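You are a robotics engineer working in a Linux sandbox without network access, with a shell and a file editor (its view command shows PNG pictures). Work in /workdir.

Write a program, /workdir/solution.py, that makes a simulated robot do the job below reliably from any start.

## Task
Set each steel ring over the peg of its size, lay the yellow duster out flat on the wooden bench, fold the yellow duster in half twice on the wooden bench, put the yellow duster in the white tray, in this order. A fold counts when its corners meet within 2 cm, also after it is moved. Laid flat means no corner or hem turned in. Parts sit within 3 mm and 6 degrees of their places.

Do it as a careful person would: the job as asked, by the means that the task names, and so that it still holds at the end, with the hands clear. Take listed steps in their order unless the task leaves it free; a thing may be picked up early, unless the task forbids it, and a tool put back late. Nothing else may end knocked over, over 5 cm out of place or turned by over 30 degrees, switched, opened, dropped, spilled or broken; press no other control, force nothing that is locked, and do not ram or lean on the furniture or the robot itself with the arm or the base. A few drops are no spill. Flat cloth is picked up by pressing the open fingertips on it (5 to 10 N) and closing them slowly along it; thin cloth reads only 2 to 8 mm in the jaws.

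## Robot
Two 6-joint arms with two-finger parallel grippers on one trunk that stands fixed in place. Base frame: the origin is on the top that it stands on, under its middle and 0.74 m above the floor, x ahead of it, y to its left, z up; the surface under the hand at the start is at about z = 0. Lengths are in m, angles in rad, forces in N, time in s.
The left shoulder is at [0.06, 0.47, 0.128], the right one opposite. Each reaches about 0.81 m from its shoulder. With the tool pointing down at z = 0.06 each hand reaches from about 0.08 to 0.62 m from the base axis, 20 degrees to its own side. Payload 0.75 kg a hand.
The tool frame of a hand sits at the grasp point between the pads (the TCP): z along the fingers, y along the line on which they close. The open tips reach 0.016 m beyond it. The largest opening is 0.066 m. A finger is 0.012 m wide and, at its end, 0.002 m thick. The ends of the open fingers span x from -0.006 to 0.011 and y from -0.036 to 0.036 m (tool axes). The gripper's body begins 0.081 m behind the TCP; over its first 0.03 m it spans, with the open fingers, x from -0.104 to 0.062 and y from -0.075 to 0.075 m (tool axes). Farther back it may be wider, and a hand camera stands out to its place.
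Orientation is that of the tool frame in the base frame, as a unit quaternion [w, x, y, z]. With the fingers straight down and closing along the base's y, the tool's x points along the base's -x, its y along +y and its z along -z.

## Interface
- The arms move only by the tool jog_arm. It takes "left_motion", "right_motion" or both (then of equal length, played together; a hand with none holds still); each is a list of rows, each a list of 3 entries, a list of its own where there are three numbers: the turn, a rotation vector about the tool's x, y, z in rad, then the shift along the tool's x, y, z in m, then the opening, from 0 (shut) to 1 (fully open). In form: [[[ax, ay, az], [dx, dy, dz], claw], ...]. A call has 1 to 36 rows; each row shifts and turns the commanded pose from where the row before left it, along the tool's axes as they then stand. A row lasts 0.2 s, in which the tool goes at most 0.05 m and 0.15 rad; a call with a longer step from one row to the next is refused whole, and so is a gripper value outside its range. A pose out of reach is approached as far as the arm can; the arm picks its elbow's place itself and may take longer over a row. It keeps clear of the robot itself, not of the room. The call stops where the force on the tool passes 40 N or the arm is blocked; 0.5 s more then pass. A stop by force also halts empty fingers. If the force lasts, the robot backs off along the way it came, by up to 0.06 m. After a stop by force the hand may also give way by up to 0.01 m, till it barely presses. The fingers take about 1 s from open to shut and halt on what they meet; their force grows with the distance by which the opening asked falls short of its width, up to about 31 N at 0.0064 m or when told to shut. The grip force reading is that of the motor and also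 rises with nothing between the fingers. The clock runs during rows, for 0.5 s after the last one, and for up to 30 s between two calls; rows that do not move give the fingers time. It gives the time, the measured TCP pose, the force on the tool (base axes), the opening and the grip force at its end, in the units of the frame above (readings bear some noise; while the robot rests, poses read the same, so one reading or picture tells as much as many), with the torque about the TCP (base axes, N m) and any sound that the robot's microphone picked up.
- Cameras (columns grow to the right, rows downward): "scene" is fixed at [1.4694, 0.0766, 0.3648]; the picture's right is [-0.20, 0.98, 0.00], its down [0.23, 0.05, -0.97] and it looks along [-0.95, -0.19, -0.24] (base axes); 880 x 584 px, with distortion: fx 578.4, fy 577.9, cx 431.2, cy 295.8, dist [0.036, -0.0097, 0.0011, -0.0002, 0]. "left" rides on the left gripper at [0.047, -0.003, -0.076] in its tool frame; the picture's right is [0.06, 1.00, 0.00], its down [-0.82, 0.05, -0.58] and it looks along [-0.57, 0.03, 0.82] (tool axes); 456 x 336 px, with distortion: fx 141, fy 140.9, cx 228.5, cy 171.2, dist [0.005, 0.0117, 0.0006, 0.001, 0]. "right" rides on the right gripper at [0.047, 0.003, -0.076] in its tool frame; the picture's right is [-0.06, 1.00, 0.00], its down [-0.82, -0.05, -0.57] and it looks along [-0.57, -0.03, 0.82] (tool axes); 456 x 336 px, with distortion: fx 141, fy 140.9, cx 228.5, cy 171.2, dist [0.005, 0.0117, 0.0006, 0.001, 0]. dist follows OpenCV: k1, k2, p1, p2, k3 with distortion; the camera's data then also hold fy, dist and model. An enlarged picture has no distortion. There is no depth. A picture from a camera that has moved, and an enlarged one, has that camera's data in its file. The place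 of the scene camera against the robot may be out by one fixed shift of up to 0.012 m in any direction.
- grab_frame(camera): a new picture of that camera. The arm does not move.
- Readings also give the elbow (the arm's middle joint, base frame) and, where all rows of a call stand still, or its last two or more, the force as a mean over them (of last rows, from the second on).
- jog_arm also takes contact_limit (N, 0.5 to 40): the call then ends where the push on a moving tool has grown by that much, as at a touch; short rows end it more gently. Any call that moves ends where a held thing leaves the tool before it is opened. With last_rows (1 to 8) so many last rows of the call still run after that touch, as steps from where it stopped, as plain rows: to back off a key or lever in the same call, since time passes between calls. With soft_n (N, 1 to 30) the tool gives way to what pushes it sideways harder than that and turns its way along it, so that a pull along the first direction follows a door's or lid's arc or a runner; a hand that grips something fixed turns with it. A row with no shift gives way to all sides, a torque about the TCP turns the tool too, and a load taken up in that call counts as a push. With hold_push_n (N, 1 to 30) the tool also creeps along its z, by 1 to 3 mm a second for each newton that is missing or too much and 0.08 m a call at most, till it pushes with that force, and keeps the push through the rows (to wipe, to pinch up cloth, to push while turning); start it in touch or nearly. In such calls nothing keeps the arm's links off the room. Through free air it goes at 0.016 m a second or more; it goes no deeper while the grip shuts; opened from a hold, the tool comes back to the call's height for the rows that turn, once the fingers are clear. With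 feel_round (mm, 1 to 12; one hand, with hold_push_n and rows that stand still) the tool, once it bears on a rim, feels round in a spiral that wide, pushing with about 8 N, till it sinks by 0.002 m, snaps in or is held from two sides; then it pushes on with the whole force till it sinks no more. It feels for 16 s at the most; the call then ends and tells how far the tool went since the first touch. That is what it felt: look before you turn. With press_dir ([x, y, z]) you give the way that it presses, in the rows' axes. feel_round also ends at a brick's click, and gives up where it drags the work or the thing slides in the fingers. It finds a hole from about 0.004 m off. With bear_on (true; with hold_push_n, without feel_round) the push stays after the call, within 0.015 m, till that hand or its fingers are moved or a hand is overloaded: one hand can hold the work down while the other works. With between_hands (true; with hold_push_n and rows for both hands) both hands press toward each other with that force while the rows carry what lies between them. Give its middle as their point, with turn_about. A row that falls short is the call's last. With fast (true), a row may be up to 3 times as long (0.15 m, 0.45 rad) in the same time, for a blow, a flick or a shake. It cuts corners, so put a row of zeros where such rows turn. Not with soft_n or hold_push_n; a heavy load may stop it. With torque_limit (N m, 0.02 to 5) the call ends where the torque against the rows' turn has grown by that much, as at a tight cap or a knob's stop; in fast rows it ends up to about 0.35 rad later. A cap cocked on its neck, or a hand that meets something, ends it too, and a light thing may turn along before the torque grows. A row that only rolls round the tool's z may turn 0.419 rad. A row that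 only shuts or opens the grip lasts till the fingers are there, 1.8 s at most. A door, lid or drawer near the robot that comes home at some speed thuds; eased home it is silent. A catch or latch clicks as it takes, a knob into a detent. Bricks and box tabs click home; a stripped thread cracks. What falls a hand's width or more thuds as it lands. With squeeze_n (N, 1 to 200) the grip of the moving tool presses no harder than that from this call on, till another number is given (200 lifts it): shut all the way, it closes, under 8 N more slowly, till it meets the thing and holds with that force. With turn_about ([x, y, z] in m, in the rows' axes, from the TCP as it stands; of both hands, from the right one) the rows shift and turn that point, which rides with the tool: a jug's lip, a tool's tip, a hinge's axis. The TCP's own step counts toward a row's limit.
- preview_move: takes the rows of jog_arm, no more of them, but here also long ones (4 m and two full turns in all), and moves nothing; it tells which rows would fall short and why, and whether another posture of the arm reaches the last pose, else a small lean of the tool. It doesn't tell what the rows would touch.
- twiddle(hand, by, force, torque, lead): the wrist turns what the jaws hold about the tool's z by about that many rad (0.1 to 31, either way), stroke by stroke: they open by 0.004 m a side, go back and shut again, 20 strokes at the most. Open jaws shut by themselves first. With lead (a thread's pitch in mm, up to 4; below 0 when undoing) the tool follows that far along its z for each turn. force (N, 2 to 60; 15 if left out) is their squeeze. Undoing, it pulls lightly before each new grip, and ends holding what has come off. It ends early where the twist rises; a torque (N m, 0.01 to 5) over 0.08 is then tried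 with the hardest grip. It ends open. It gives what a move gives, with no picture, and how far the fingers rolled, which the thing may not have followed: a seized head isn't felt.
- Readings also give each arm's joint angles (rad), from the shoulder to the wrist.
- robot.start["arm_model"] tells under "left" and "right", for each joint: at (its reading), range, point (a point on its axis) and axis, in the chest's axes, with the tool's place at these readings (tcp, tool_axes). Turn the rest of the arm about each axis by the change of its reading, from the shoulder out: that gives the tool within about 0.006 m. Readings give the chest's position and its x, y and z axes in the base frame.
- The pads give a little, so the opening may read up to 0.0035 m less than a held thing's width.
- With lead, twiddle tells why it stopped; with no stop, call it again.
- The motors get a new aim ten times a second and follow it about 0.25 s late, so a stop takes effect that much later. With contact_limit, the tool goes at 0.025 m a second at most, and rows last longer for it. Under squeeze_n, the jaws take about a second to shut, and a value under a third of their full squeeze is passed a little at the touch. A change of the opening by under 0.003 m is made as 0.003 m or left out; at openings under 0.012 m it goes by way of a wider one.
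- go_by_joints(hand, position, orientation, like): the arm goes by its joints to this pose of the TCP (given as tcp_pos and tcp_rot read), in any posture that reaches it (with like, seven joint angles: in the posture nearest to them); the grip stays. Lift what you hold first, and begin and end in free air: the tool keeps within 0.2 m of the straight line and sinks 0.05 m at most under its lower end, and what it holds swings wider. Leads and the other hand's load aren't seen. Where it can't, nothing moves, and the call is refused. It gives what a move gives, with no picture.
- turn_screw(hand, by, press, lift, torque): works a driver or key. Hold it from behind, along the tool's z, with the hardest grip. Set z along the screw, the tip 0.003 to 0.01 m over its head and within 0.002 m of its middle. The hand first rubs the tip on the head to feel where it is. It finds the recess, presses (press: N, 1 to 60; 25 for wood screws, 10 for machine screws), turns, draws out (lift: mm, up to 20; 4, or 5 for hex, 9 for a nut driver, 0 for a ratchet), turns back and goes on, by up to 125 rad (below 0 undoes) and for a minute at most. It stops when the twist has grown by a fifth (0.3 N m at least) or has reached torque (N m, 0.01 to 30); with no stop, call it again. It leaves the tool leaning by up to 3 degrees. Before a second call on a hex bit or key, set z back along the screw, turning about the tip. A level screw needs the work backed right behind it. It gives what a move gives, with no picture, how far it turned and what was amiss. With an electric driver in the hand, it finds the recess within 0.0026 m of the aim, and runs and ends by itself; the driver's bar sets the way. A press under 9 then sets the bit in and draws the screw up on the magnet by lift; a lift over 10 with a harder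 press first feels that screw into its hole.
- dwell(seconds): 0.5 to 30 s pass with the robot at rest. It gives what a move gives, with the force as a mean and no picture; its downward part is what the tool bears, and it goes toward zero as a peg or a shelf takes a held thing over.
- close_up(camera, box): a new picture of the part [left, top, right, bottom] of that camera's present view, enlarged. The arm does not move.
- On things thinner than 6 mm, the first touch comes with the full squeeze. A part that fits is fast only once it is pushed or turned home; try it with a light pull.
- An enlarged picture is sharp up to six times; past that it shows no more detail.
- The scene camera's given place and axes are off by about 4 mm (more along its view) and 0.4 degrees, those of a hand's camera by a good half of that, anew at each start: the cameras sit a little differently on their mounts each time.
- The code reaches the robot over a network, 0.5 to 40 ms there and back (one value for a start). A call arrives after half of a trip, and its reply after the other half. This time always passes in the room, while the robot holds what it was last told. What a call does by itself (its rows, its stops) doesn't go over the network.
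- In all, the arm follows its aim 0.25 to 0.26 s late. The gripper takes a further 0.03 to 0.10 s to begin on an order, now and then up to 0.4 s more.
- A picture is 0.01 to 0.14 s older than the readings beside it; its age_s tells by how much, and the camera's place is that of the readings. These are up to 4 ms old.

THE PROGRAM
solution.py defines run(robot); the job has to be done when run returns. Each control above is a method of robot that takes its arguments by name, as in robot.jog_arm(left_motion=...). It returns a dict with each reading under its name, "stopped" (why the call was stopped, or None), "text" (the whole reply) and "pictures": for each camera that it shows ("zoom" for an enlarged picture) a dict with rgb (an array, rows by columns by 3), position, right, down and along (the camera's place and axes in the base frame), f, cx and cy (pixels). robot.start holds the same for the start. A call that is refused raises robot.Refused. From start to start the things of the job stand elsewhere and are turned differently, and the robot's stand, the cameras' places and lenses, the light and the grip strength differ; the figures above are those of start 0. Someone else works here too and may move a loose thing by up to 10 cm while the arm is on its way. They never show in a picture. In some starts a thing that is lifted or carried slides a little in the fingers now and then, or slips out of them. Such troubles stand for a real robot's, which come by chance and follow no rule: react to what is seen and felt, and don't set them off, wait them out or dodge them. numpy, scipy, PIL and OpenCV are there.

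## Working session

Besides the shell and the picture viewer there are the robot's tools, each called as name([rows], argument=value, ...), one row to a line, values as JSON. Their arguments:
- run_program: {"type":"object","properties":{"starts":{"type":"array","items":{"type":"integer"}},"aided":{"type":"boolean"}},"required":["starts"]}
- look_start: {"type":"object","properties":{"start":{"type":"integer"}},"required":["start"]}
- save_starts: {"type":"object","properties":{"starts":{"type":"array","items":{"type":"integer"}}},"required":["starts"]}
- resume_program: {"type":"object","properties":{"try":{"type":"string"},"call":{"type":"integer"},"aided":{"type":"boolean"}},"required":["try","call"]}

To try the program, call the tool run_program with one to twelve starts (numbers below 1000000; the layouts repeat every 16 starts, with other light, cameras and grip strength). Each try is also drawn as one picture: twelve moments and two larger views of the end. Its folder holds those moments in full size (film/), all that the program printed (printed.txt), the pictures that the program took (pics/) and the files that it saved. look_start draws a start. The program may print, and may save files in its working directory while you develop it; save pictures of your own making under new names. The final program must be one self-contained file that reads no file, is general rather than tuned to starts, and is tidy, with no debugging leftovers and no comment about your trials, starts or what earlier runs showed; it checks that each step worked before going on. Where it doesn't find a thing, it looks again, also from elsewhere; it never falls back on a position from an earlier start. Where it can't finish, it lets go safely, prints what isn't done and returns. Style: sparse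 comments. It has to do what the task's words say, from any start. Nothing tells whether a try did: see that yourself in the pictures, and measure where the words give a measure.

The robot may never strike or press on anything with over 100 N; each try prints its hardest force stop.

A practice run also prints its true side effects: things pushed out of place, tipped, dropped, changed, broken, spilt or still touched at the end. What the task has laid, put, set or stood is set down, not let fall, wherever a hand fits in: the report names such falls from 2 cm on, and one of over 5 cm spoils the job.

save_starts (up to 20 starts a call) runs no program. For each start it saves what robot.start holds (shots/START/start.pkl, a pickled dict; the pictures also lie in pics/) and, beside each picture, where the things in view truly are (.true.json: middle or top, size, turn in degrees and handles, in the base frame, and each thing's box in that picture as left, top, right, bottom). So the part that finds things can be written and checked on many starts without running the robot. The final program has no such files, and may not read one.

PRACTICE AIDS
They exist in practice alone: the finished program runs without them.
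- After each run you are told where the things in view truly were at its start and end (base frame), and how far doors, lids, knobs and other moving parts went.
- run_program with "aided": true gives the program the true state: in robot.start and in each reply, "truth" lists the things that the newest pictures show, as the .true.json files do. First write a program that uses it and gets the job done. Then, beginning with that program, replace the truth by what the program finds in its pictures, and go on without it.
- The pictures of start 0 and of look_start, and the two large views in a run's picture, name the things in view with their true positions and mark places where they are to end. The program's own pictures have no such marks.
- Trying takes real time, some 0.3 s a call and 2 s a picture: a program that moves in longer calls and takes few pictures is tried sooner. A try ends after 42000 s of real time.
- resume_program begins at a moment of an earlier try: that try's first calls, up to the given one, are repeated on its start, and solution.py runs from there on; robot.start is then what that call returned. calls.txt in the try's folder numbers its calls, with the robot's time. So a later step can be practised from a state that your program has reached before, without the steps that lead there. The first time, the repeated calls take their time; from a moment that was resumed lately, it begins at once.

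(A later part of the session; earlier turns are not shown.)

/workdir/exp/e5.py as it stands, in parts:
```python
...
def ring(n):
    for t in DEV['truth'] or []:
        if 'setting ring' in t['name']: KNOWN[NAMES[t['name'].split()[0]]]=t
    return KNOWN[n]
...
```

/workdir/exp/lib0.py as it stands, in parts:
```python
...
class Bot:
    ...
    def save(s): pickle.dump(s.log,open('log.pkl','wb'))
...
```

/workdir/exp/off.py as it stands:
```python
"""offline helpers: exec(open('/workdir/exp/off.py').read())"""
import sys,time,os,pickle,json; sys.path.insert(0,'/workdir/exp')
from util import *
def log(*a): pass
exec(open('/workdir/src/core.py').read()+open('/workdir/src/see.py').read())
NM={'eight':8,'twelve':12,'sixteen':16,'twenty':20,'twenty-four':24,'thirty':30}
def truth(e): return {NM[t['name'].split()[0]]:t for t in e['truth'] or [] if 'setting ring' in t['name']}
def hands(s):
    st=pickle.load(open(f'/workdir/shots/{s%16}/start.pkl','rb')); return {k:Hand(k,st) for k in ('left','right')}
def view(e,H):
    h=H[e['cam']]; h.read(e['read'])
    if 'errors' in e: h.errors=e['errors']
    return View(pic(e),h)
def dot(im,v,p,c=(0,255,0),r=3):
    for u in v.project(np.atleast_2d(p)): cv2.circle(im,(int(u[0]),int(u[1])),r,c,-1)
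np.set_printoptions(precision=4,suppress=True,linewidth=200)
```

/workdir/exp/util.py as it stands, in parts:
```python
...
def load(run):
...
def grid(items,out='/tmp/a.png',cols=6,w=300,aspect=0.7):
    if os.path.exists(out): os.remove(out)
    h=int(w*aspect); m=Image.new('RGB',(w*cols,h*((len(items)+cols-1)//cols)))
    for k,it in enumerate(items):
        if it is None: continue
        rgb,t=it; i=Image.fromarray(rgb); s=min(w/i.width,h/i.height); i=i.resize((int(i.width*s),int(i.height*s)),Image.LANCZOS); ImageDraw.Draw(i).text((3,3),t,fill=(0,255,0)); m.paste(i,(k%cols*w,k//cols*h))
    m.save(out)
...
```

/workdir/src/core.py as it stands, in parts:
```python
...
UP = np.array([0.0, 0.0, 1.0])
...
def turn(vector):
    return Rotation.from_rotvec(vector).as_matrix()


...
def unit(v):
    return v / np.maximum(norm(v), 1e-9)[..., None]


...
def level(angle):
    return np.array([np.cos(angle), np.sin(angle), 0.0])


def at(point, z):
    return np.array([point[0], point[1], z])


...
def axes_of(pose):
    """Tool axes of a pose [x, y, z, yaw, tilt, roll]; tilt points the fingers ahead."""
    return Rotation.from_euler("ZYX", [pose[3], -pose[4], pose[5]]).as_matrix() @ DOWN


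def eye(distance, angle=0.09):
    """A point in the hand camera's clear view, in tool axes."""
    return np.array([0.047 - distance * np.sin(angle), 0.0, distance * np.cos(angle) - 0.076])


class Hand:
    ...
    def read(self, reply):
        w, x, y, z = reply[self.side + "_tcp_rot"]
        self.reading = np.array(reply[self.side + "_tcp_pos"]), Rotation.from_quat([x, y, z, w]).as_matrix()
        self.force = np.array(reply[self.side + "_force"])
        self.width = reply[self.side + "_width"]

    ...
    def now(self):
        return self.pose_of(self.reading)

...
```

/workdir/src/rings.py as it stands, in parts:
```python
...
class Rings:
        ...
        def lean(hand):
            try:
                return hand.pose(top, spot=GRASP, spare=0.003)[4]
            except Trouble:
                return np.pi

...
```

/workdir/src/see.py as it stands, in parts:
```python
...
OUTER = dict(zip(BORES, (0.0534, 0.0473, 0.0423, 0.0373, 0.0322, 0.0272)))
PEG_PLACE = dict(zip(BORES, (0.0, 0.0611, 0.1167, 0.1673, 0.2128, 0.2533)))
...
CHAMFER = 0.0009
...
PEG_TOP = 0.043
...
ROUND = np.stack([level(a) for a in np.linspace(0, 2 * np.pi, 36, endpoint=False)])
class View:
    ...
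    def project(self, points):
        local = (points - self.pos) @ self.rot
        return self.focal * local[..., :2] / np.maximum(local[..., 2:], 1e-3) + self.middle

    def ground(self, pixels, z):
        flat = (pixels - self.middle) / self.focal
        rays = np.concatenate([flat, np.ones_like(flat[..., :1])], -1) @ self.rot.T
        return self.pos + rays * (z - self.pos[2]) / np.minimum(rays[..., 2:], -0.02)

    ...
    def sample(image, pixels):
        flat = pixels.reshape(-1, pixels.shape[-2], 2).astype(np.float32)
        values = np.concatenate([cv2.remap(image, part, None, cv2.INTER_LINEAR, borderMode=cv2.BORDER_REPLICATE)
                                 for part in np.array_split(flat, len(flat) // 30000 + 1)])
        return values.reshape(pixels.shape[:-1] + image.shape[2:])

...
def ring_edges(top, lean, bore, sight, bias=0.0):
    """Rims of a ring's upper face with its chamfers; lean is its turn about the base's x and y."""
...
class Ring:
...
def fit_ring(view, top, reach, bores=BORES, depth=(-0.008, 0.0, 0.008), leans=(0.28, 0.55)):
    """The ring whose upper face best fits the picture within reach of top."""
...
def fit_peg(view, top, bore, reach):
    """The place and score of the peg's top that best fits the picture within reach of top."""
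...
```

View /tmp/a.png

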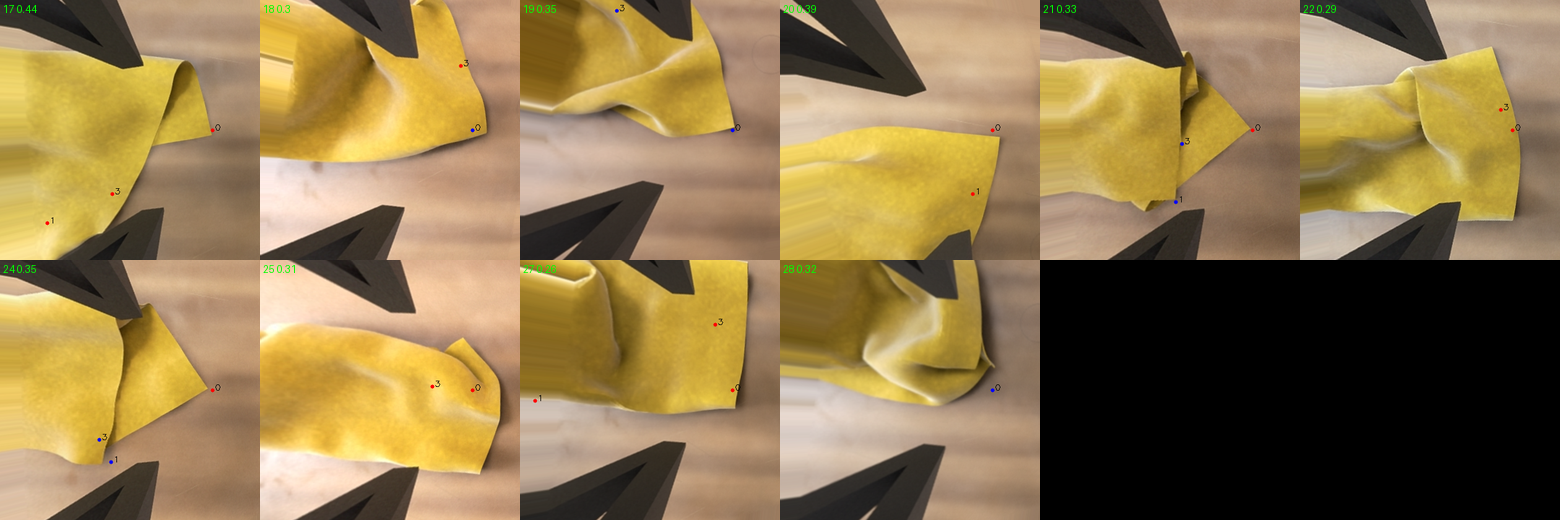

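```bash
cd /workdir
grep -hE "^HELD" runs/010_start*/log.txt | python3 -c "
import sys,re,numpy as np
R=[]
for l in sys.stdin:
    v=[float(x) for x in re.findall(r'-?\d+\.?\d*',l)]
    if len(v)>=17: R.append(v)
R=np.array([r[:17] for r in R]); np.set_printoptions(precision=1,suppress=True,linewidth=200)
# bore score was(3) tilt seen(3) tilt lean(2) relerr(3) ringz tilt
for b in (30,24,20,16,12,8):
    r=R[R[:,0]==b]; print(b,len(r)); print('  score',r[:,1]*10); print('  dz seen-was',r[:,8]-r[:,4]); print('  dx seen-was',r[:,6]-r[:,2]); print('  relx',r[:,12]); print('  rely',r[:,13]); print('  relz',r[:,14])
"
```

```text
30 9
  score [8.9 8.3 8.8 8.2 8.6 8.4 8.1 8.7 8.2]
  dz seen-was [-2.5  1.5 -0.2 -1.8  0.1  0.5  3.   0.2 -1.8]
  dx seen-was [-5.1 -1.4  0.1 -0.4  0.   1.3 -0.3 -0.4  2.3]
  relx [-0.4 -1.1 -0.  -1.5 -1.3 -0.9 -0.8 -1.3 -1. ]
  rely [ 0.5  0.9  0.2 -2.3 -2.6  5.9  1.6 -0.3  4.1]
  relz [-1.1 -0.6 -1.4 -0.8 -0.3 -0.5 -0.9 -0.1  1.9]
24 10
  score [8.2 8.5 8.3 8.9 8.5 8.4 8.6 9.  8.7 9. ]
  dz seen-was [ 0.4  1.6 -0.8  0.3 -1.1  2.5  0.5  0.8  0.1  1.1]
  dx seen-was [-0.4 -0.9  0.3 -1.2  0.5 -0.9 -0.3 -0.9  0.9 -0.7]
  relx [-1.  -1.3 -1.2 -0.4 -1.4 -0.3 -0.2 -0.7 -0.9 -1.1]
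  rely [-0.1  0.2  0.4  0.4 -1.   3.8 -0.1 -0.3 -2.3 -0.8]
  relz [-0.1 -0.6 -0.2 -0.5 -0.1 -1.7 -1.3 -0.3 -0.4 -0.7]
20 33
  score [8.9 9.  9.1 8.1 8.7 8.7 8.6 9.2 9.2 8.5 9.  8.8 8.8 9.1 9.  9.  9.  9.  9.  9.1 9.  9.1 9.2 9.1 9.1 9.2 9.1 9.1 8.8 9.1 9.1 9.1 9. ]
  dz seen-was [ 0.5  0.3  0.4  2.1  0.4  0.  -0.4  1.   0.   2.9  1.5  1.3 -0.3  0.2 -1.9 -0.1  6.5  6.4  7.5  1.   7.7  5.9  5.9  0.1  6.7  7.2 -0.2 -0.4  7.2  7.8 -0.1  7.1 -0.7]
  dx seen-was [-0.3  0.  -0.2 -1.1 -0.4 -0.1 -0.1 -1.7  0.1  0.2 -1.6 -2.3 -0.1 -2.4 -1.9  0.  -0.8 -3.2 -0.3 -0.3 -1.  -2.8 -2.2 -0.4 -1.4 -1.2 -0.6 -0.3 -2.3 -1.2 -0.9 -2.  -0.4]
  relx [-0.7 -1.  -0.6 -1.5 -0.6 -1.  -0.5 -0.6 -0.4 -0.6 -0.1 -0.5 -0.9  0.5 -2.  -3.  -3.3 -2.6 -3.5 -2.6 -1.5 -2.2 -3.3 -2.  -1.8 -1.5 -2.2 -1.7 -2.4 -2.  -2.1 -1.9 -0.7]
  rely [ 0.2 -0.3 -0.5  0.1 -0.8 -0.4  0.1 -0.9 -0.4  1.7 -0.1 -0.2 -0.1  1.1  2.5  3.   2.8  2.2  1.2  1.7  2.7  2.   2.2  1.7  2.1  2.5  1.8  1.9  2.3  1.5  2.   2.4 -1. ]
  relz [-0.8 -0.8 -1.3  0.4 -1.5 -1.4 -1.1 -2.  -2.3 -1.4 -0.8 -0.5 -0.3 -0.8  3.5  3.   4.3  3.   3.7  2.9  2.9  2.9  3.5  4.1  3.7  3.3  2.3  3.1  2.7  2.8  2.4  3.   1.4]
16 19
  score [8.9 8.2 8.6 9.  8.7 8.8 8.3 8.7 8.6 9.1 8.9 9.  8.7 8.8 7.9 8.2 8.6 8.5 8.6]
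  dz seen-was [ 1.5  0.4  0.5  1.1  1.8  0.   1.8  1.1 -0.1  1.1 -0.3  0.1  0.7  0.1 -0.5 -0.2  0.9 -0.1  0.2]
  dx seen-was [-0.9 -2.7 -0.4 -0.7 -2.9  0.2 -0.9 -0.9 -0.2 -1.3  0.2  0.  -2.1 -0.2  0.2  0.1 -0.2  0.   0. ]
  relx [-1.1 -1.1 -0.5 -0.8  0.1  0.7 -0.9 -0.6 -0.5 -0.4 -0.6 -0.3 -0.3 -0.2 -1.  -0.2 -1.1 -1.1 -0.4]
  rely [-0.1  0.3  0.4 -0.1  0.3  0.9 -1.8  0.5 -0.3  0.2  0.3  0.7  0.6  0.8 -2.8 -3.2 -1.5 -1.2 -1.3]
  relz [-0.8  0.4 -0.6 -1.5 -2.5 -2.4 -0.7 -1.3 -1.2 -0.5 -0.3 -0.4 -0.6 -1.2  1.   0.7 -0.9 -0.8 -1.3]
12 18
  score [7.9 8.7 8.6 8.8 8.4 8.6 8.8 8.8 8.5 8.6 8.6 8.1 8.3 7.8 8.5 8.4 8.1 7.8]
  dz seen-was [ 2.7  3.3  0.1  0.1  1.5  0.   1.1  0.  -2.8  0.5  0.1  1.4 -0.5  0.8  1.   0.  10.1 -2. ]
  dx seen-was [-1.   0.9 -0.2 -0.1 -0.5 -0.1  0.4 -0.1 -1.9 -1.1  0.3 -2.   0.1 -4.4 -1.5  0.  -1.3  0.7]
  relx [-0.1  0.2 -0.3  0.1  0.1 -0.3  0.   0.4 -2.6 -2.5 -1.8  1.3  0.4  0.6 -0.1  0.4  1.   0.1]
  rely [-0.5  0.5  1.   0.5  1.1  1.1  0.3 -0.5  0.4  0.3  0.5  1.5  1.3  0.4  1.4  1.1 -4.6 -4.3]
  relz [-1.5 -1.  -0.4 -0.5 -0.8 -0.9 -0.8 -1.2  1.6  1.2  1.2 -2.4 -1.9 -0.8 -1.2 -0.9 -0.7  0.3]
8 61
  score [7.8 8.4 8.5 8.9 8.7 8.7 8.8 8.9 8.8 4.3 8.9 9.1 9.  8.6 8.7 8.7 8.6 8.8 8.8 8.9 9.1 9.2 8.7 8.9 9.  8.5 8.8 8.8 8.9 9.  8.7 8.6 8.7 7.6 8.7 7.5 8.7 8.7 8.3 8.8 8.8 8.8 8.8 8.8 8.8 8.7 8.7 8.7 8.8
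 8.6 8.7 8.  8.6 8.8 8.9 8.1 8.3 8.8 8.5 8.5 8.5]
  dz seen-was [ 3.2 -3.8  1.   3.8  4.6  2.5  3.9  0.2  0.2  1.9 -0.2  4.6  0.6 -1.9 -0.1  0.2 -0.7  0.  -0.1 -0.6 -0.4  0.3 -0.2  2.1 -0.6 -0.3  2.5  0.2  2.5  0.3  3.2  0.3  0.1 -0.2  2.6 -1.3 12.4  0.4 -1.1
 11.8 11.4 10.3  0.4 -0.3 10.6  0.2  9.6 -0.3 12.5  0.6 11.2 15.4 -2.2 -0.2  0.2 -1.2  0.1  3.8 -0.4 -0.1 -0.1]
  dx seen-was [-0.4 -0.2 -0.3 -1.7  0.4 -1.5 -1.6  0.3 -0.2 -6.   1.6 -2.4 -0.4  1.   0.4 -0.2  1.3  0.1 -0.1  1.5  0.  -0.1  1.9 -0.1  0.1  1.6  0.6 -0.2 -2.3 -0.2 -1.5 -0.3 -0.1 -1.  -0.5  0.4 -2.7 -0.5 -0.4
 -1.2 -1.2 -0.1 -0.3  0.1 -1.1 -0.4 -0.4 -0.2 -4.6 -1.2 -1.2 -2.4 -2.5 -1.5  0.3 -1.5 -0.3 -2.1  1.   0.2 -0.1]
  relx [ 2.2 -2.7 -1.1  1.7 -0.1  1.6  1.8  0.8  0.8  3.8 -3.1  0.8  1.3 -3.1 -3.5 -3.2 -3.4 -3.2 -3.4 -3.2 -3.6 -3.6 -3.6 -2.6 -3.3 -3.7 -3.  -2.5  1.5  1.   1.6  1.1  1.7 -1.   0.1 -1.4  1.4  1.2  1.4
  2.   1.3  0.8  2.   1.   2.   2.   1.1  0.8  1.3  2.6  1.8  3.6  2.4  0.8  1.1 -3.6 -3.2  1.  -2.5 -2.8 -2.7]
  rely [ 0.2 -0.7 -0.2  0.3  1.2  1.   0.8 -0.1  0.3  1.8 -0.2  1.2  1.4 -5.6 -5.5 -5.4 -6.  -6.3 -5.4 -6.2 -6.7 -6.2 -6.5 -5.9 -6.  -6.  -6.3 -6.2  0.7 -2.5  1.   0.3  0.7 -0.   0.7  0.9  0.  -3.8 -4.3
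 -3.7 -6.  -6.4 -5.6 -5.5 -5.1 -5.4 -5.6 -6.1 -5.4 -5.3 -5.8 -4.9 -4.9 -5.4 -5.9 -0.9 -1.6 -0.1 -1.2 -1.  -1.7]
  relz [-2.4  1.1  0.5 -1.7 -0.6 -1.4 -2.2 -1.7 -2.2 -2.8  1.7 -1.8 -1.6  2.6  2.   2.2  2.3  1.8  1.9  2.   2.3  2.2  1.8  1.4  2.4  2.1  2.1  1.8 -1.7 -1.9 -1.6 -2.2 -2.1  0.  -0.8  0.9 -1.3 -0.7 -0.3
 -0.8 -0.2 -0.6 -0.1 -0.3 -0.8 -0.3  0.3  0.4  0.1 -0.3 -0.7 -2.1 -0.2  0.7 -0.4  1.   1.7 -2.   0.9  1.1  0.5]
```

```bash
cd /workdir && for s in 16 21 23 27 28; do echo "== $s"; grep -E "^(GRASP|TROUBLE|OVER|PLACED|SEATED|OFF)" runs/010_start$s/log.txt | cut -c1-125 | head -24; done; grep -vE "^  \[|^  pic|^DUSTER|^TIP|^PINCH|^LAY" runs/015_start24/log.txt | grep -v ease | head; grep -E "^  \[" runs/015_start24/log.txt | sed 's/.* w [0-9.]*//' | sort | uniq -c | sort -rn | head
```

```text
== 16
GRASP right 8 [ 0.2634 -0.1397  0.0087] tilt 14 swing -10 tool 30 err [1.4 1.3 1.7] 0
OVER 8 [-2.3  0.  14. ] 4
OVER 8 [ 2.7  0.  11. ] 1
OVER 8 [ 1.7 -1.  11. ] 1
GRASP right 16 [ 0.3383 -0.1549  0.0171] tilt 0 swing 0 tool 0 err [0.3 0.1 0.1] 0
TROUBLE a finger came down on something
GRASP right 16 [ 0.3389 -0.1545  0.0171] tilt 6 swing -20 tool 6 err [0.9 0.5 0.1] 0
TROUBLE a finger came down on something
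GRASP right 16 [ 0.3393 -0.1546  0.0163] tilt 10 swing -20 tool 10 err [ 1.3  0.4 -0.7] 0
TROUBLE a finger came down on something
GRASP right 16 [ 0.3391 -0.155   0.0175] tilt 6 swing -30 tool 6 err [ 1.1 -0.   0.5] 0
TROUBLE a finger came down on something
GRASP right 16 [ 0.3387 -0.1549  0.0172] tilt 7 swing -20 tool 7 err [0.7 0.1 0.2] 0
TROUBLE a finger came down on something
GRASP right 16 [ 0.3383 -0.1548  0.017 ] tilt 0 swing 0 tool 0 err [0.3 0.2 0. ] 0
TROUBLE a finger came down on something
GRASP right 16 [ 0.3385 -0.155   0.0171] tilt 0 swing 0 tool 0 err [0.5 0.  0.1] 0
TROUBLE a finger came down on something
GRASP right 16 [ 0.3381 -0.1547  0.017 ] tilt 0 swing 0 tool 0 err [0.1 0.3 0. ] 0
TROUBLE a finger came down on something
GRASP right 16 [ 0.3384 -0.1549  0.017 ] tilt 0 swing 0 tool 0 err [0.4 0.1 0. ] 0
TROUBLE a finger came down on something
GRASP right 16 [ 0.3384 -0.1548  0.017 ] tilt 0 swing 0 tool 0 err [0.4 0.2 0. ] 0
TROUBLE a finger came down on something
== 21
GRASP right 8 [ 0.3533 -0.2027  0.0132] tilt 15 swing 81 tool 31 err [-0.7  3.3  1.2] 26
GRASP right 8 [ 0.2567 -0.0439  0.0071] tilt 0 swing 0 tool 16 err [1.7 2.1 0.1] 0
OVER 8 [ 1.7 -2.  11. ] 0
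OVER 8 [-0.3 -2.  13. ] 2
OVER 8 [-3.3 -8.  12. ] 3
GRASP right 8 [ 0.2553 -0.0476  0.007 ] tilt 0 swing 0 tool 16 err [2.3 1.4 0. ] 0
TROUBLE the 8 mm ring slipped out
GRASP right 24 [ 0.4267 -0.1458  0.0168] tilt 0 swing 0 tool 0 err [ 2.7  3.2 -0.2] 0
OVER 24 [-0.1 -3.  11. ] 1
PLACED 24 score 0.95 off [0.4 0.6] z 43.7 tilt 2.4 true [  0.9  -2.  -10. ] 0
GRASP right 16 [ 0.4953 -0.2222  0.017 ] tilt 0 swing 0 tool 0 err [3.3 3.8 0. ] 0
OVER 16 [ 1.7  1.  15. ] 1
PLACED 16 score 0.95 off [-0.6 -0.5] z 45.3 tilt 2.6 true [  0.7   2.  -10. ] 0
GRASP right 20 [ 0.4339 -0.0433  0.0069] tilt 0 swing 0 tool 0 err [ 1.9  3.7 -0.1] 0
OVER 20 [ 1.3 -1.  15. ] 1
PLACED 20 score 0.96 off [-0.9  0.7] z 44.2 tilt 2.4 true [  0.3   0.  -10. ] 0
GRASP right 30 [ 0.6295 -0.2112  0.0169] tilt 0 swing 0 tool 9 err [ 3.5  4.8 -0.1] 0
TROUBLE a finger came down on something
GRASP right 30 [ 0.6299 -0.2113  0.0169] tilt 0 swing 0 tool 11 err [ 3.9  4.7 -0.1] 0
OVER 30 [-0. -5. 11.] 1
PLACED 30 score 0.96 off [0.2 0.4] z 43.4 tilt 1.9 true [  1.  -4. -10.] 0
TROUBLE the 12 mm ring is not where it was
GRASP right 8 [ 0.4715 -0.1763  0.0171] tilt 0 swing 0 tool 18 err [3.5 4.7 0.1] 0
OVER 8 [ 1.7  6.  10. ] 0
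== 23
GRASP right 20 [ 0.3732 -0.1376  0.017 ] tilt 0 swing 0 tool 0 err [-6.8 -2.6  0. ] 0
OVER 20 [ 0.3  0.  12. ] 1
OVER 20 [ 1.3 -1.  13. ] 2
PLACED 20 score 0.93 off [-0.7  0.4] z 45.4 tilt 3.0 true [  0.3   0.  -10. ] 0
GRASP right 8 [ 0.4571 -0.1995  0.0171] tilt 0 swing 0 tool 14 err [-6.9 -1.5  0.1] 0
OVER 8 [-1.3 -4.   7. ] 1
OVER 8 [-2.3 -2.  10. ] 4
OVER 8 [-2.3 -6.  15. ] 3
GRASP right 8 [ 0.2529 -0.0447  0.0067] tilt 10 swing 60 tool 24 err [-7.1 -1.7 -0.3] 0
SEATED {20}
== 27
GRASP right 24 [ 0.3439 -0.2312  0.0071] tilt 0 swing -10 tool 0 err [ 8.9 -4.2  0.1] 0
OVER 24 [ 0.9  1.  11. ] 1
PLACED 24 score 0.94 off [-0.3 -0.6] z 44.8 tilt 2.3 true [  0.9   1.  -10. ] 0
GRASP right 8 [ 0.3316 -0.1267  0.0168] tilt 0 swing 0 tool 16 err [ 9.6 -4.7  9.8] 0
TROUBLE the 8 mm ring was not gripped well
GRASP right 8 [ 0.3599 -0.0839  0.0169] tilt 0 swing 0 tool 16 err [10.9 -5.9  9.9] 0
OVER 8 [-0.3 -5.  13. ] 5
OVER 8 [-0.3  3.  14. ] 3
GRASP right 8 [ 0.2584 -0.0407  0.0169] tilt 0 swing 0 tool 16 err [12.4 -2.7  9.9] 0
OVER 8 [-0.3  1.  12. ] 3
GRASP right 8 [ 0.2582 -0.0424  0.0169] tilt 0 swing 0 tool 16 err [12.2 -3.4  9.9] 0
OVER 8 [-1.3  7.  13. ] 2
GRASP right 8 [ 0.2582 -0.0424  0.0169] tilt 0 swing 0 tool 16 err [13.2 -2.4  9.9] 0
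OVER 8 [-1.3  6.   8. ] 2
OVER 8 [-1.3  6.  12. ] 3
OVER 8 [-1.3  6.   7. ] 2
GRASP right 8 [ 0.2591 -0.0427  0.0169] tilt 0 swing 0 tool 16 err [12.1 -2.7  9.9] 0
OVER 8 [-1.3  6.  12. ] 1
OVER 8 [-0.3  4.  13. ] 2
GRASP right 8 [ 0.2575 -0.0441  0.0169] tilt 0 swing 0 tool 16 err [12.5 -3.1  9.9] 0
OVER 8 [-0.3  5.  12. ] 3
OVER 8 [-2.3  5.   8. ] 3
PLACED 8 score 0.91 off [-0.   0.3] z 48.6 tilt 1.4 true [ -0.3   6.  -10. ] 0
GRASP right 16 [ 0.5295 -0.208   0.0173] tilt 0 swing 0 tool 0 err [10.5 -8.   0.3] 0
== 28
GRASP right 24 [ 0.3585 -0.1467  0.0124] tilt 16 swing -40 tool 16 err [14.5 -4.7  0.4] 13
OVER 24 [ 1.9 -1.  12. ] 4
PLACED 24 score 0.93 off [-0.4 -0.3] z 44.5 tilt 2.0 true [  0.9   0.  -10. ] 0
TROUBLE the 20 mm ring is not where it was
GRASP right 16 [ 0.5348 -0.1873  0.0171] tilt 0 swing 0 tool 0 err [13.8 -8.3  0.1] 0
OVER 16 [-0.3  0.  15. ] 2
OVER 16 [ 1.7  1.  14. ] 3
OVER 16 [ 1.7  0.  14. ] 3
PLACED 16 score 0.93 off [-0.3 -0. ] z 46.1 tilt 3.4 true [  0.7   0.  -10. ] 0
GRASP right 8 [ 0.4455 -0.0358  0.0072] tilt 0 swing 0 tool 16 err [16.5 -8.8  0.2] 0
OVER 8 [ 3.7  0.  17. ] 1
OVER 8 [2.7 0.  9. ] 0
OVER 8 [-0.3  0.  14. ] 2
GRASP right 8 [ 0.2584 -0.0415  0.0071] tilt 0 swing 0 tool 16 err [16.4 -4.5  0.1] 0
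OVER 8 [ 1.7 -1.   9. ] 1
OVER 8 [ 3.7  0.  10. ] 1
OVER 8 [ 2.7  0.  11. ] 0
GRASP right 8 [ 0.2596 -0.0382  0.0071] tilt 0 swing 0 tool 16 err [16.6 -4.2  0.1] 0
TROUBLE the 8 mm ring slipped out
GRASP right 30 [ 0.6871 -0.1357  0.0169] tilt 0 swing 0 tool 34 err [ 15.1 -13.7  -0.1] 0
GRASP right 30 [ 0.2564 -0.035   0.016 ] tilt 20 swing 40 tool -20 err [17.4 -4.  -0. ] 20
TROUBLE the 30 mm ring slipped out
GRASP left 12 [0.639  0.0425 0.0069] tilt 0 swing 0 tool 39 err [ 9.  -2.5 -0.1] 0
TROUBLE a finger came down on something
OFF [0.0051 0.0048 0.    ]
HOLDS 0.0016 0.0016
     61 
      1  right hand out of reach, approached as far as the arm can: row 4 (row 4: the arm would meet the robot's body; short by 0.005 m and 0.0 rad)
      1  right hand out of reach, approached as far as the arm can: row 1 (row 1: the arm would meet the robot's body; short by 0.039 m and 0.0 rad)
```

```bash
cd /workdir && cat > /tmp/v.py <<'E'
exec(open('/workdir/exp/off.py').read())
items=[]
for s in [16,17,18,19,20,21,22,23,24,25,27,28]:
    L=[e for e in load(f'010_start{s}') if e['tag']=='peg8']
    if not L: continue
    e=L[0]; v=view(e,hands(s)); h=v.hand; T=truth(e).get(8)
    g=h.now[:3]+axes_of(h.now)@[0,0,.012]+.007*UP
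    r=fit_ring(v,g,.009,(8,),(-.004,0,.004)); c=v.project(r.top).astype(int); k=3
    x0,y0=c[0]-70,c[1]-60; im=cv2.resize(v.rgb[max(0,y0):y0+120,x0:x0+140],None,fx=k,fy=k,interpolation=cv2.INTER_CUBIC)
    for p in v.project(ring_edges(r.top,r.lean,8,unit(r.top-v.pos))[0]): cv2.circle(im,(int((p[0]-x0+.5)*k),int((p[1]-max(0,y0)+.5)*k)),1,(255,0,0),-1)
    items.append((im,f'{s} sc {r.score:.2f} dz {(r.middle[2]-T["centre"][2])*1000:.1f} tilt {np.degrees(r.tilt):.0f}/{T["tilt"]} tool {np.degrees(h.now[4]):.0f}'))
grid(items,cols=4,w=420,aspect=.86)
print([t for t in e['truth'] if 'stand' in t['name']])
E
python3 /tmp/v.py
```

```text
[{'name': 'ring stand', 'centre': [0.53, -0.3, 0.027], 'size': [0.06, 0.31, 0.033], 'yaw': 90.0, 'tilt': 0, 'foot_top_z': [0.01, 0.043]}]
```

View /tmp/a.png

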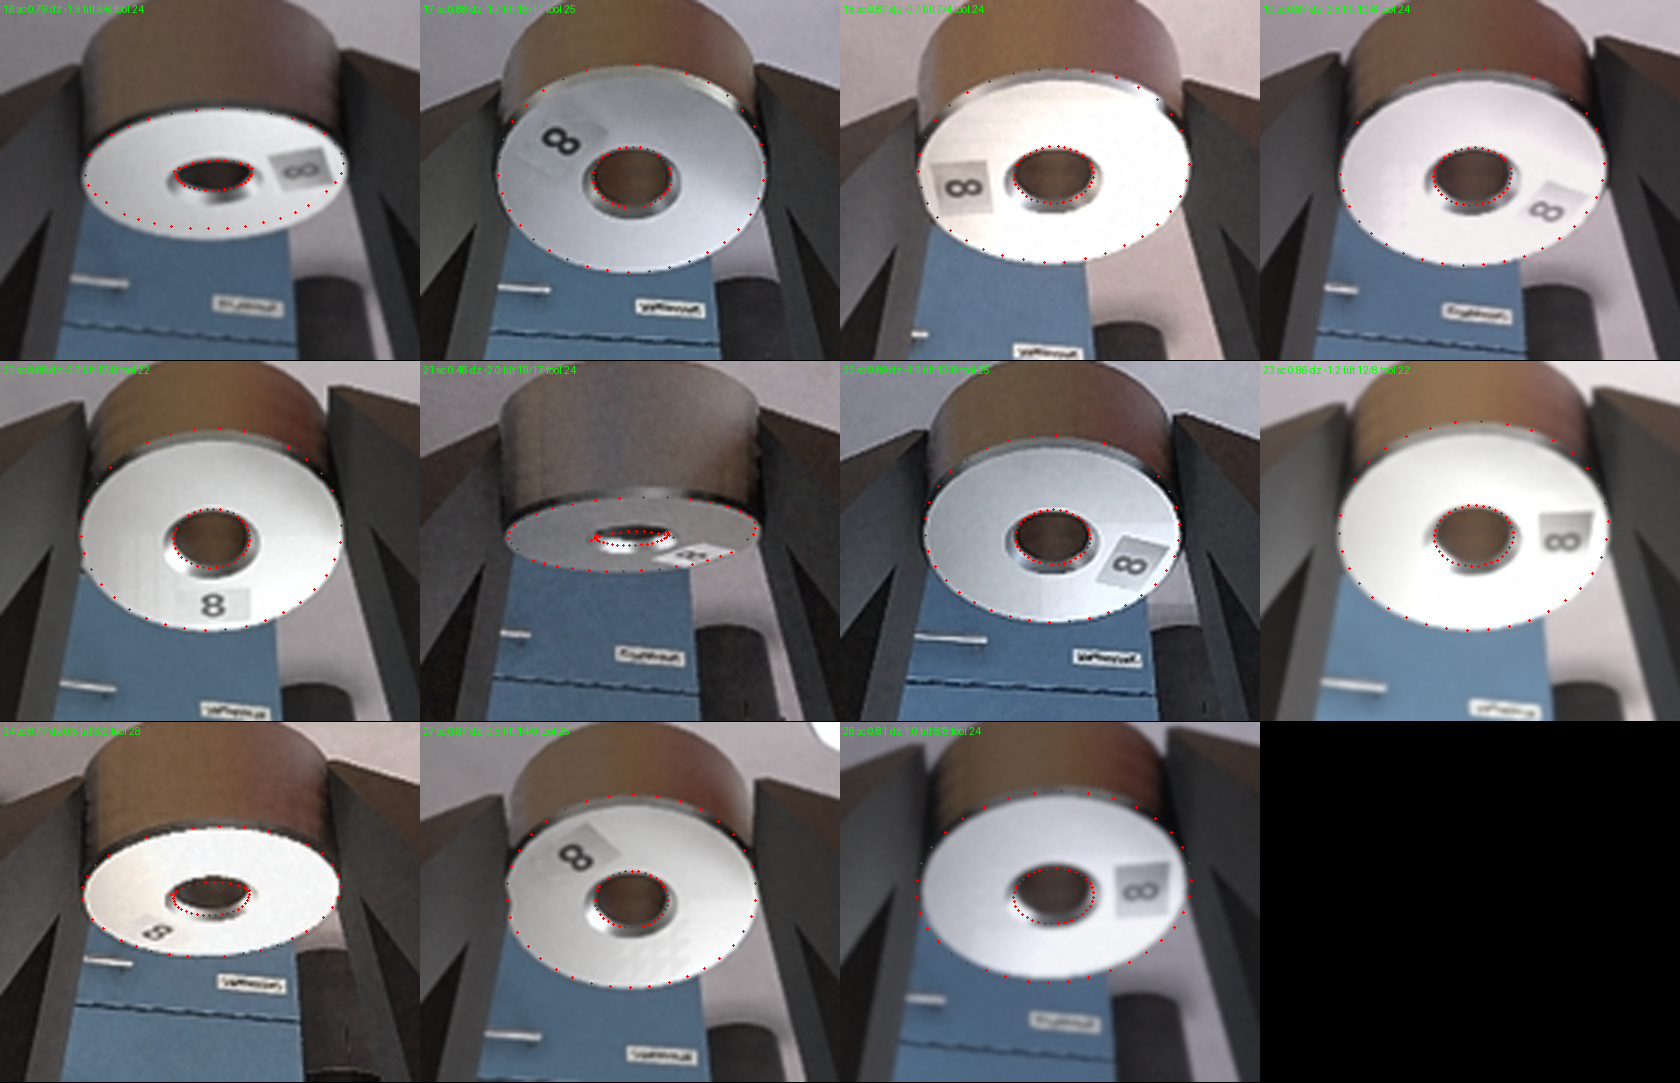

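```bash
cd /workdir && cat > /tmp/h.py <<'E'
exec(open('/workdir/exp/off.py').read())
from multiprocessing import Pool
old_edges=ring_edges
def face_edges(top, lean, bore, sight, bias=0.0):
    axes = turn(np.r_[lean, 0.0]); spokes, axis = ROUND @ axes.T, axes[:, 2]
    outward = np.r_[spokes, -spokes]
    rims = np.r_[spokes * OUTER[bore] / 2, spokes * bore / 2000] + (bias-CHAMFER) * outward
    return np.asarray(top)[..., None, :] + rims, np.cross(axis, outward)
def refine(view,ring,mode):
    """both chamfer edges at once, by summed edge strength"""
    sight=unit(ring.top-view.pos); bore=ring.bore
    def model(x): return face_edges(x[:3],x[3:5],bore,sight,0)
    from scipy.optimize import minimize
    light=view.logs.mean(2)
    def cost(x):
        axes=turn(np.r_[x[3:5]*.05,0.]); top=ring.top+x[:3]*.001; sp=ROUND@axes.T; R=OUTER[bore]/2-CHAMFER; r=bore/2000+CHAMFER; d=mode[1]
        f=lambda rad: view.sample(light,view.project(top+sp*rad)[None])[0]
        a=f(R-d)-f(R+d); b=f(r+d)-f(r-d)
        g=lambda a: np.sqrt(np.abs(a)+.02) if mode[2] else np.sqrt(np.maximum(a,0)+.02)
        return -g(a).mean()-mode[3]*g(b).mean()
    best=min((minimize(cost,np.r_[sight*s,ring.lean/.05],method='Nelder-Mead',options=dict(xatol=.03,fatol=1e-5,initial_simplex=np.r_[sight*s,ring.lean/.05]+np.r_[np.zeros((1,5)),np.eye(5)*.5])) for s in (-3,0,3)),key=lambda r:r.fun).x
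    return Ring(ring.top+best[:3]*.001,best[3:5]*.05,bore,ring.score)
MODES=[('p',.0004,0,.3),('p',.0004,0,0),('a',.0004,1,.5),('p',.0006,0,.3)]
def job(s):
    global ring_edges
    out=[]; cnt={}
    for e in load(f'010_start{s}'):
        if not e['tag'].startswith('peg') or e['box'][2]-e['box'][0]>300: continue
        b=int(e['tag'][3:]); cnt[b]=cnt.get(b,0)+1
        if cnt[b]>3: continue
        T=truth(e).get(b); S=[t for t in e['truth'] if t['name']=='ring stand']
        if not T or not S: continue
        v=view(e,hands(s)); h=v.hand; S=S[0]; P=at(S['centre'],PEG_TOP)+(PEG_PLACE[b]-.12)*level(np.radians(S['yaw']-90))
        g=h.now[:3]+axes_of(h.now)@[0,0,.012]+.007*UP
        ring_edges=old_edges; r=fit_ring(v,g,.009,(b,),(-.004,0,.004))
        off=r.middle-T['centre']; peg,sc=fit_peg(v,P+at(off,0),b,.006)
        ring_edges=face_edges; r2=fit_ring(v,g,.009,(b,),(-.004,0,.004))
        rs=[r,r2]+[refine(v,r2,m) for m in MODES]
        out.append([b,s]+[x for q in rs for x in list((q.middle-peg-T['centre']+P)*1000)+[np.degrees(q.tilt)-T['tilt']]])
    return out
R=np.array(sum(Pool(6).map(job,[16,17,18,19,20,21,22,23,24,25,27,28]),[]))
np.save('/tmp/R.npy',R); np.set_printoptions(precision=1)
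for i,n in enumerate(['old','face']+MODES):
    print(n)
    for b in (30,24,20,16,12,8):
        r=R[R[:,0]==b][:,2+4*i:6+4*i]; print('  ',b,len(r),'med',np.median(r,0),'mad',1.48*np.median(abs(r-np.median(r,0)),0),'sd',r.std(0))
E
nproc; time python3 /tmp/h.py
```

```text
2
old
   30 9 med [-1.3 -0.  -0.7 -0.6] mad [0.4 0.7 0.6 0.6] sd [0.4 0.7 1.2 0.8]
   24 10 med [-1.1 -0.  -0.1 -1.2] mad [0.4 0.5 0.5 1.4] sd [0.4 1.  0.8 1.7]
   20 18 med [-1.  -0.  -0.4  0. ] mad [0.6 0.9 1.5 2.8] sd [0.8 1.2 1.9 2.4]
   16 17 med [-0.6 -0.1 -0.4  3.9] mad [0.4 0.7 0.9 0.6] sd [0.5 0.7 1.1 1. ]
   12 14 med [-0.2  0.3 -0.2  0.4] mad [0.8 1.1 1.4 3.3] sd [1.  0.8 1.  2.4]
   8 26 med [ 0.7  0.3 -1.4  3.2] mad [1.3 0.7 1.1 2. ] sd [1.7 0.7 1.4 1.9]
face
   30 9 med [-1.9 -0.4  0.3 -0.1] mad [0.2 0.4 0.2 0.5] sd [0.2 0.6 0.9 0.5]
   24 10 med [-1.8 -0.4  1.4  0. ] mad [0.2 0.4 0.9 0.1] sd [0.3 1.  0.7 0.6]
   20 18 med [-1.9 -0.3  1.6 -0. ] mad [0.4 1.  1.3 0.6] sd [1.  1.1 1.9 0.8]
   16 17 med [-2.3 -0.6  1.   0.3] mad [0.5 0.3 2.1 0.8] sd [0.5 0.5 1.5 1.9]
   12 14 med [-2.7 -0.5  1.7  0.2] mad [0.3 1.  0.9 0.3] sd [0.3 0.6 0.9 0.4]
   8 26 med [-3.7 -0.8  1.3 -0.1] mad [0.8 0.6 0.5 0.5] sd [0.8 0.5 1.  0.4]
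('p', 0.0004, 0, 0.3)
   30 9 med [-2.6 -0.7  1.  -1.2] mad [0.3 0.5 0.1 1.1] sd [0.2 0.6 1.  0.9]
   24 10 med [-2.8 -0.7  2.4 -1.1] mad [0.3 0.2 0.8 1.9] sd [0.2 1.  0.8 1.6]
   20 18 med [-2.9 -0.6  2.4  0.4] mad [0.5 1.  0.9 2.4] sd [0.9 1.1 1.8 2.1]
   16 17 med [-3.4 -0.9  2.7  3.5] mad [0.3 0.6 1.  0.8] sd [0.5 0.7 1.  0.9]
   12 14 med [-3.6 -0.8  2.6  0.9] mad [0.5 0.9 1.  1.6] sd [0.5 0.7 0.7 2. ]
   8 26 med [-5.4 -1.2  2.9 -0.3] mad [0.9 0.6 0.9 0.5] sd [0.8 0.5 0.9 1. ]
('p', 0.0004, 0, 0)
   30 9 med [-2.8 -0.7  1.1 -1.1] mad [0.3 0.4 0.3 0.9] sd [0.2 0.6 1.  1.2]
   24 10 med [-2.8 -0.7  2.4 -1.2] mad [0.3 0.2 0.8 1.8] sd [0.2 1.  0.8 1.6]
   20 18 med [-2.9 -0.6  2.6  0.4] mad [0.4 1.  1.  2.6] sd [0.9 1.1 1.8 2.1]
   16 17 med [-3.4 -0.9  2.7  3.2] mad [0.4 0.6 0.9 0.6] sd [0.5 0.7 1.  0.9]
   12 14 med [-3.6 -0.8  2.7  0.7] mad [0.4 0.9 0.8 2.7] sd [0.5 0.7 0.7 2.4]
   8 26 med [-5.3 -1.1  2.8 -0.1] mad [0.9 0.6 0.8 0.5] sd [0.9 0.5 0.9 1.5]
('a', 0.0004, 1, 0.5)
   30 9 med [-2.3 -0.6  1.  -0.2] mad [0.4 0.8 0.5 1.1] sd [0.3 0.6 1.  0.8]
   24 10 med [-2.1 -0.5  1.9  0.1] mad [0.3 0.2 0.8 0.5] sd [0.4 1.  0.8 0.5]
   20 18 med [-2.3 -0.5  2.2  0. ] mad [0.4 1.  0.9 0.4] sd [1.1 1.  1.8 1.6]
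   16 17 med [-3.1 -0.8  2.7  0.6] mad [0.4 0.6 0.8 1.8] sd [0.6 0.7 0.9 1.8]
   12 14 med [-3.6 -0.8  2.6  0.7] mad [0.6 0.9 0.9 1. ] sd [0.7 0.7 0.7 2. ]
   8 26 med [-5.3 -1.2  2.9 -0.3] mad [0.8 0.6 0.8 0.5] sd [0.8 0.5 0.9 0.5]
('p', 0.0006, 0, 0.3)
   30 9 med [-2.7 -0.7  0.9 -1.2] mad [0.4 0.4 0.4 1.3] sd [0.3 0.6 1.  1.1]
   24 10 med [-2.9 -0.7  2.5 -0.5] mad [0.3 0.2 1.  2.7] sd [0.3 1.  0.8 1.8]
   20 18 med [-3.  -0.6  2.5  0.6] mad [0.6 1.1 1.1 2.6] sd [1.  1.  1.9 2. ]
   16 17 med [-3.4 -1.   2.5  3.5] mad [0.3 0.7 0.6 1. ] sd [0.5 0.7 1.  1.1]
   12 14 med [-3.6 -0.8  2.6  0.9] mad [0.4 1.  0.9 1.5] sd [0.5 0.7 0.7 1.8]
   8 26 med [-4.9 -1.   2.6 -0. ] mad [1.  0.6 0.9 0.4] sd [0.8 0.5 0.9 1.1]
real	0m39.744s
user	1m12.459s
sys	0m1.597s
```

```bash
cd /workdir && cat > /tmp/h.py <<'E'
exec(open('/workdir/exp/off.py').read())
from multiprocessing import Pool
old_edges=ring_edges
def mk(co,ci,ci2):
  def face_edges(top, lean, bore, sight, bias=0.0):
    axes = turn(np.r_[lean, 0.0]); spokes, axis = ROUND @ axes.T, axes[:, 2]
    outward = np.r_[spokes, -spokes]
    shown = ((-spokes + axis) @ sight < 0)[:, None]
    inner = spokes*(bore/2000+ci) if ci2 is None else spokes*bore/2000 + ci*np.where(shown,-axis,spokes)
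    rims = np.r_[spokes * (OUTER[bore] / 2-co), inner] + bias * outward
    return np.asarray(top)[..., None, :] + rims, np.cross(axis, outward)
  return face_edges
MODES=[(.0006,.0009,None),(.0005,.0006,None),(.0005,.0009,1),(.0006,.0003,None)]
def job(s):
    global ring_edges
    out=[]; cnt={}; tab=[]
    for e in load(f'010_start{s}'):
        if e['tag'].startswith('ring') and e['box'][2]-e['box'][0]<300:
            b=int(e['tag'][4:]); cnt[-b]=cnt.get(-b,0)+1; T=truth(e).get(b)
            if cnt[-b]>1 or not T: continue
            v=view(e,hands(s)); g=v.ground(np.array(v.rgb.shape[1::-1])/2,T['centre'][2]+.007); row=[b,s]
            for m in [None]+MODES:
                ring_edges=mk(*m) if m else old_edges; r=fit_ring(v,g,.009); row+=[r.bore==b,(r.middle[2]-T['centre'][2])*1000,np.degrees(r.tilt)-T['tilt'],r.score*10]
            tab.append(row)
        if not e['tag'].startswith('peg') or e['box'][2]-e['box'][0]>300: continue
        b=int(e['tag'][3:]); cnt[b]=cnt.get(b,0)+1
        if cnt[b]>2: continue
        T=truth(e).get(b); S=[t for t in e['truth'] if t['name']=='ring stand']
        if not T or not S: continue
        v=view(e,hands(s)); h=v.hand; S=S[0]; P=at(S['centre'],PEG_TOP)+(PEG_PLACE[b]-.12)*level(np.radians(S['yaw']-90))
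        g=h.now[:3]+axes_of(h.now)@[0,0,.012]+.007*UP; rs=[]
        for m in [None]+MODES:
            ring_edges=mk(*m) if m else old_edges; rs.append(fit_ring(v,g,.009,(b,),(-.004,0,.004)))
        off=rs[0].middle-T['centre']; peg,sc=fit_peg(v,P+at(off,0),b,.006)
        out.append([b,s]+[x for q in rs for x in list((q.middle-peg-T['centre']+P)*1000)+[np.degrees(q.tilt)-T['tilt']]])
    return out,tab
O=Pool(2).map(job,[16,17,18,19,20,21,22,23,24,25,27,28]); R=np.array(sum([o[0] for o in O],[])); Q=np.array(sum([o[1] for o in O],[]),float)
np.set_printoptions(precision=1)
for i,n in enumerate(['old']+MODES):
    print(n)
    for b in (30,24,20,16,12,8):
        r=R[R[:,0]==b][:,2+4*i:6+4*i]; q=Q[Q[:,0]==b][:,2+4*i:6+4*i]; ok=q[:,0]>0
        print('  ',b,len(r),'med',np.median(r,0),'sd',r.std(0),' | table',ok.sum(),len(q),'med',np.median(q[ok,1:],0),'sd',q[ok,1:].std(0))
E
time python3 /tmp/h.py
```

```text
old
   30 9 med [-1.3 -0.  -0.7 -0.6] sd [0.4 0.7 1.2 0.8]  | table 9 9 med [-0.1  0.9  9.3] sd [1.2 2.1 0.2]
   24 10 med [-1.1 -0.  -0.1 -1.2] sd [0.4 1.  0.8 1.7]  | table 11 11 med [1.  3.2 9.2] sd [1.7 4.  2.4]
   20 15 med [-1.1 -0.1 -0.2  0.4] sd [0.7 1.2 1.7 2.3]  | table 11 11 med [0.  2.9 9.2] sd [1.6 2.9 2.5]
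   16 15 med [-0.6 -0.1 -0.4  2.9] sd [0.5 0.7 1.2 1. ]  | table 10 10 med [1.2 4.3 9.5] sd [1.4 1.7 0.1]
   12 12 med [-0.   0.3 -0.5  1.3] sd [1.  0.8 1.1 2.4]  | table 8 9 med [0.3 3.5 8.9] sd [2.5 4.2 0.4]
   8 19 med [ 1.   0.3 -1.6  3.5] sd [1.8 0.8 1.3 1.8]  | table 11 11 med [2.3 3.4 9.1] sd [1.9 5.1 0.3]
(0.0006, 0.0009, None)
   30 9 med [-1.6 -0.3 -0.3 -0.2] sd [0.2 0.6 1.  0.5]  | table 8 9 med [-0.3  0.6  8.9] sd [1.4 0.6 0.2]
   24 10 med [-1.4 -0.3  0.7  0.1] sd [0.4 1.  0.9 0.3]  | table 10 11 med [1.2 1.  8.8] sd [1.4 6.2 2.3]
   20 15 med [-1.4 -0.2  0.7  0. ] sd [0.9 1.1 1.8 0.6]  | table 8 11 med [2.1 1.8 8.8] sd [1.6 1.8 0.2]
   16 15 med [-1.2 -0.3 -0.3  0.8] sd [0.7 0.6 1.5 1.8]  | table 10 10 med [1.6 2.  9.1] sd [1.3 7.  0.2]
   12 12 med [-1.8 -0.2  0.9  0.3] sd [0.5 0.7 0.8 0.6]  | table 7 9 med [1.8 1.3 8.7] sd [1.  1.3 0.5]
   8 19 med [-2.6 -0.5  0.5  0. ] sd [0.8 0.5 1.  0.4]  | table 11 11 med [3.6 2.4 8.9] sd [1.4 1.  0.6]
(0.0005, 0.0006, None)
   30 9 med [-1.8 -0.3 -0.1 -0.2] sd [0.3 0.6 1.  0.6]  | table 8 9 med [-0.6  0.6  9.1] sd [1.6 1.5 0.3]
   24 10 med [-1.7 -0.1  0.4  0.2] sd [0.6 1.  1.2 0.9]  | table 11 11 med [1.  1.5 9.2] sd [2.4 1.8 2.3]
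   20 15 med [-1.2  0.  -0.9  0.4] sd [1.1 1.1 2.4 1.1]  | table 9 11 med [1.5 3.  9.1] sd [1.5 3.6 0.3]
   16 15 med [-0.7 -0.2 -1.3  3.5] sd [0.7 0.6 1.2 1.4]  | table 10 10 med [2.6 2.6 9.4] sd [1.5 1.  0.1]
   12 12 med [-1.5 -0.1  0.5  1.1] sd [1.1 0.8 1.2 1.5]  | table 7 9 med [1.9 2.4 9.1] sd [1.4 1.4 0.6]
   8 19 med [-3.1 -0.7  1.  -0. ] sd [1.1 1.1 1.  0.4]  | table 11 11 med [3.  3.3 9.1] sd [2.4 1.8 0.3]
(0.0005, 0.0009, 1)
   30 9 med [-1.9 -0.4 -0.3 -0.4] sd [0.4 0.8 1.  0.8]  | table 9 9 med [1.2 0.9 9.3] sd [1.3 1.7 0.3]
   24 10 med [-2.  -0.3  0.7  0.1] sd [0.4 1.  0.8 1.2]  | table 11 11 med [2.2 2.3 9.3] sd [2.4 2.1 2.4]
   20 15 med [-1.8 -0.3  0.3  0.5] sd [0.8 1.1 1.8 1.8]  | table 10 11 med [3.1 2.7 9.2] sd [1.4 1.8 0.2]
   16 15 med [-1.9 -0.4  0.8  3.1] sd [0.5 0.7 1.1 0.6]  | table 10 10 med [3.8 2.6 9.5] sd [1.3 0.9 0.1]
   12 12 med [-1.4 -0.1  0.3  0.5] sd [0.4 0.7 1.  1.9]  | table 8 9 med [4.  2.8 9. ] sd [3.2 1.3 0.4]
   8 19 med [-1.5 -0.2 -0.3  0.3] sd [0.8 0.5 0.9 0.7]  | table 11 11 med [7.3 3.7 9.1] sd [2.2 4.3 0.3]
(0.0006, 0.0003, None)
   30 9 med [-2.1 -0.4  0.2 -0.8] sd [0.3 0.6 1.1 0.6]  | table 9 9 med [0.2 0.7 9.2] sd [1.8 2.1 0.3]
   24 10 med [-1.8 -0.2  0.5 -0.3] sd [0.5 1.  1.1 1.4]  | table 11 11 med [1.7 2.8 9.3] sd [2.2 2.9 2.4]
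   20 15 med [-1.4 -0.2 -0.1  0.6] sd [0.9 1.1 2.  1.7]  | table 10 11 med [2.8 3.1 9.1] sd [1.8 6.9 0.3]
   16 15 med [-1.1 -0.4 -0.4  3.3] sd [0.6 0.6 1.  1.1]  | table 10 10 med [3.3 3.5 9.5] sd [1.3 0.6 0.1]
   12 12 med [-2.3 -0.3  1.3  1. ] sd [1.3 0.9 1.3 1.8]  | table 8 9 med [3.5 3.1 8.9] sd [2.1 1.5 0.6]
   8 19 med [-4.1 -0.7  1.8  0.4] sd [1.9 1.2 1.6 1.7]  | table 11 11 med [5.5 3.6 9.1] sd [2.6 4.4 0.3]
real	1m33.171s
user	2m49.916s
sys	0m2.280s
```

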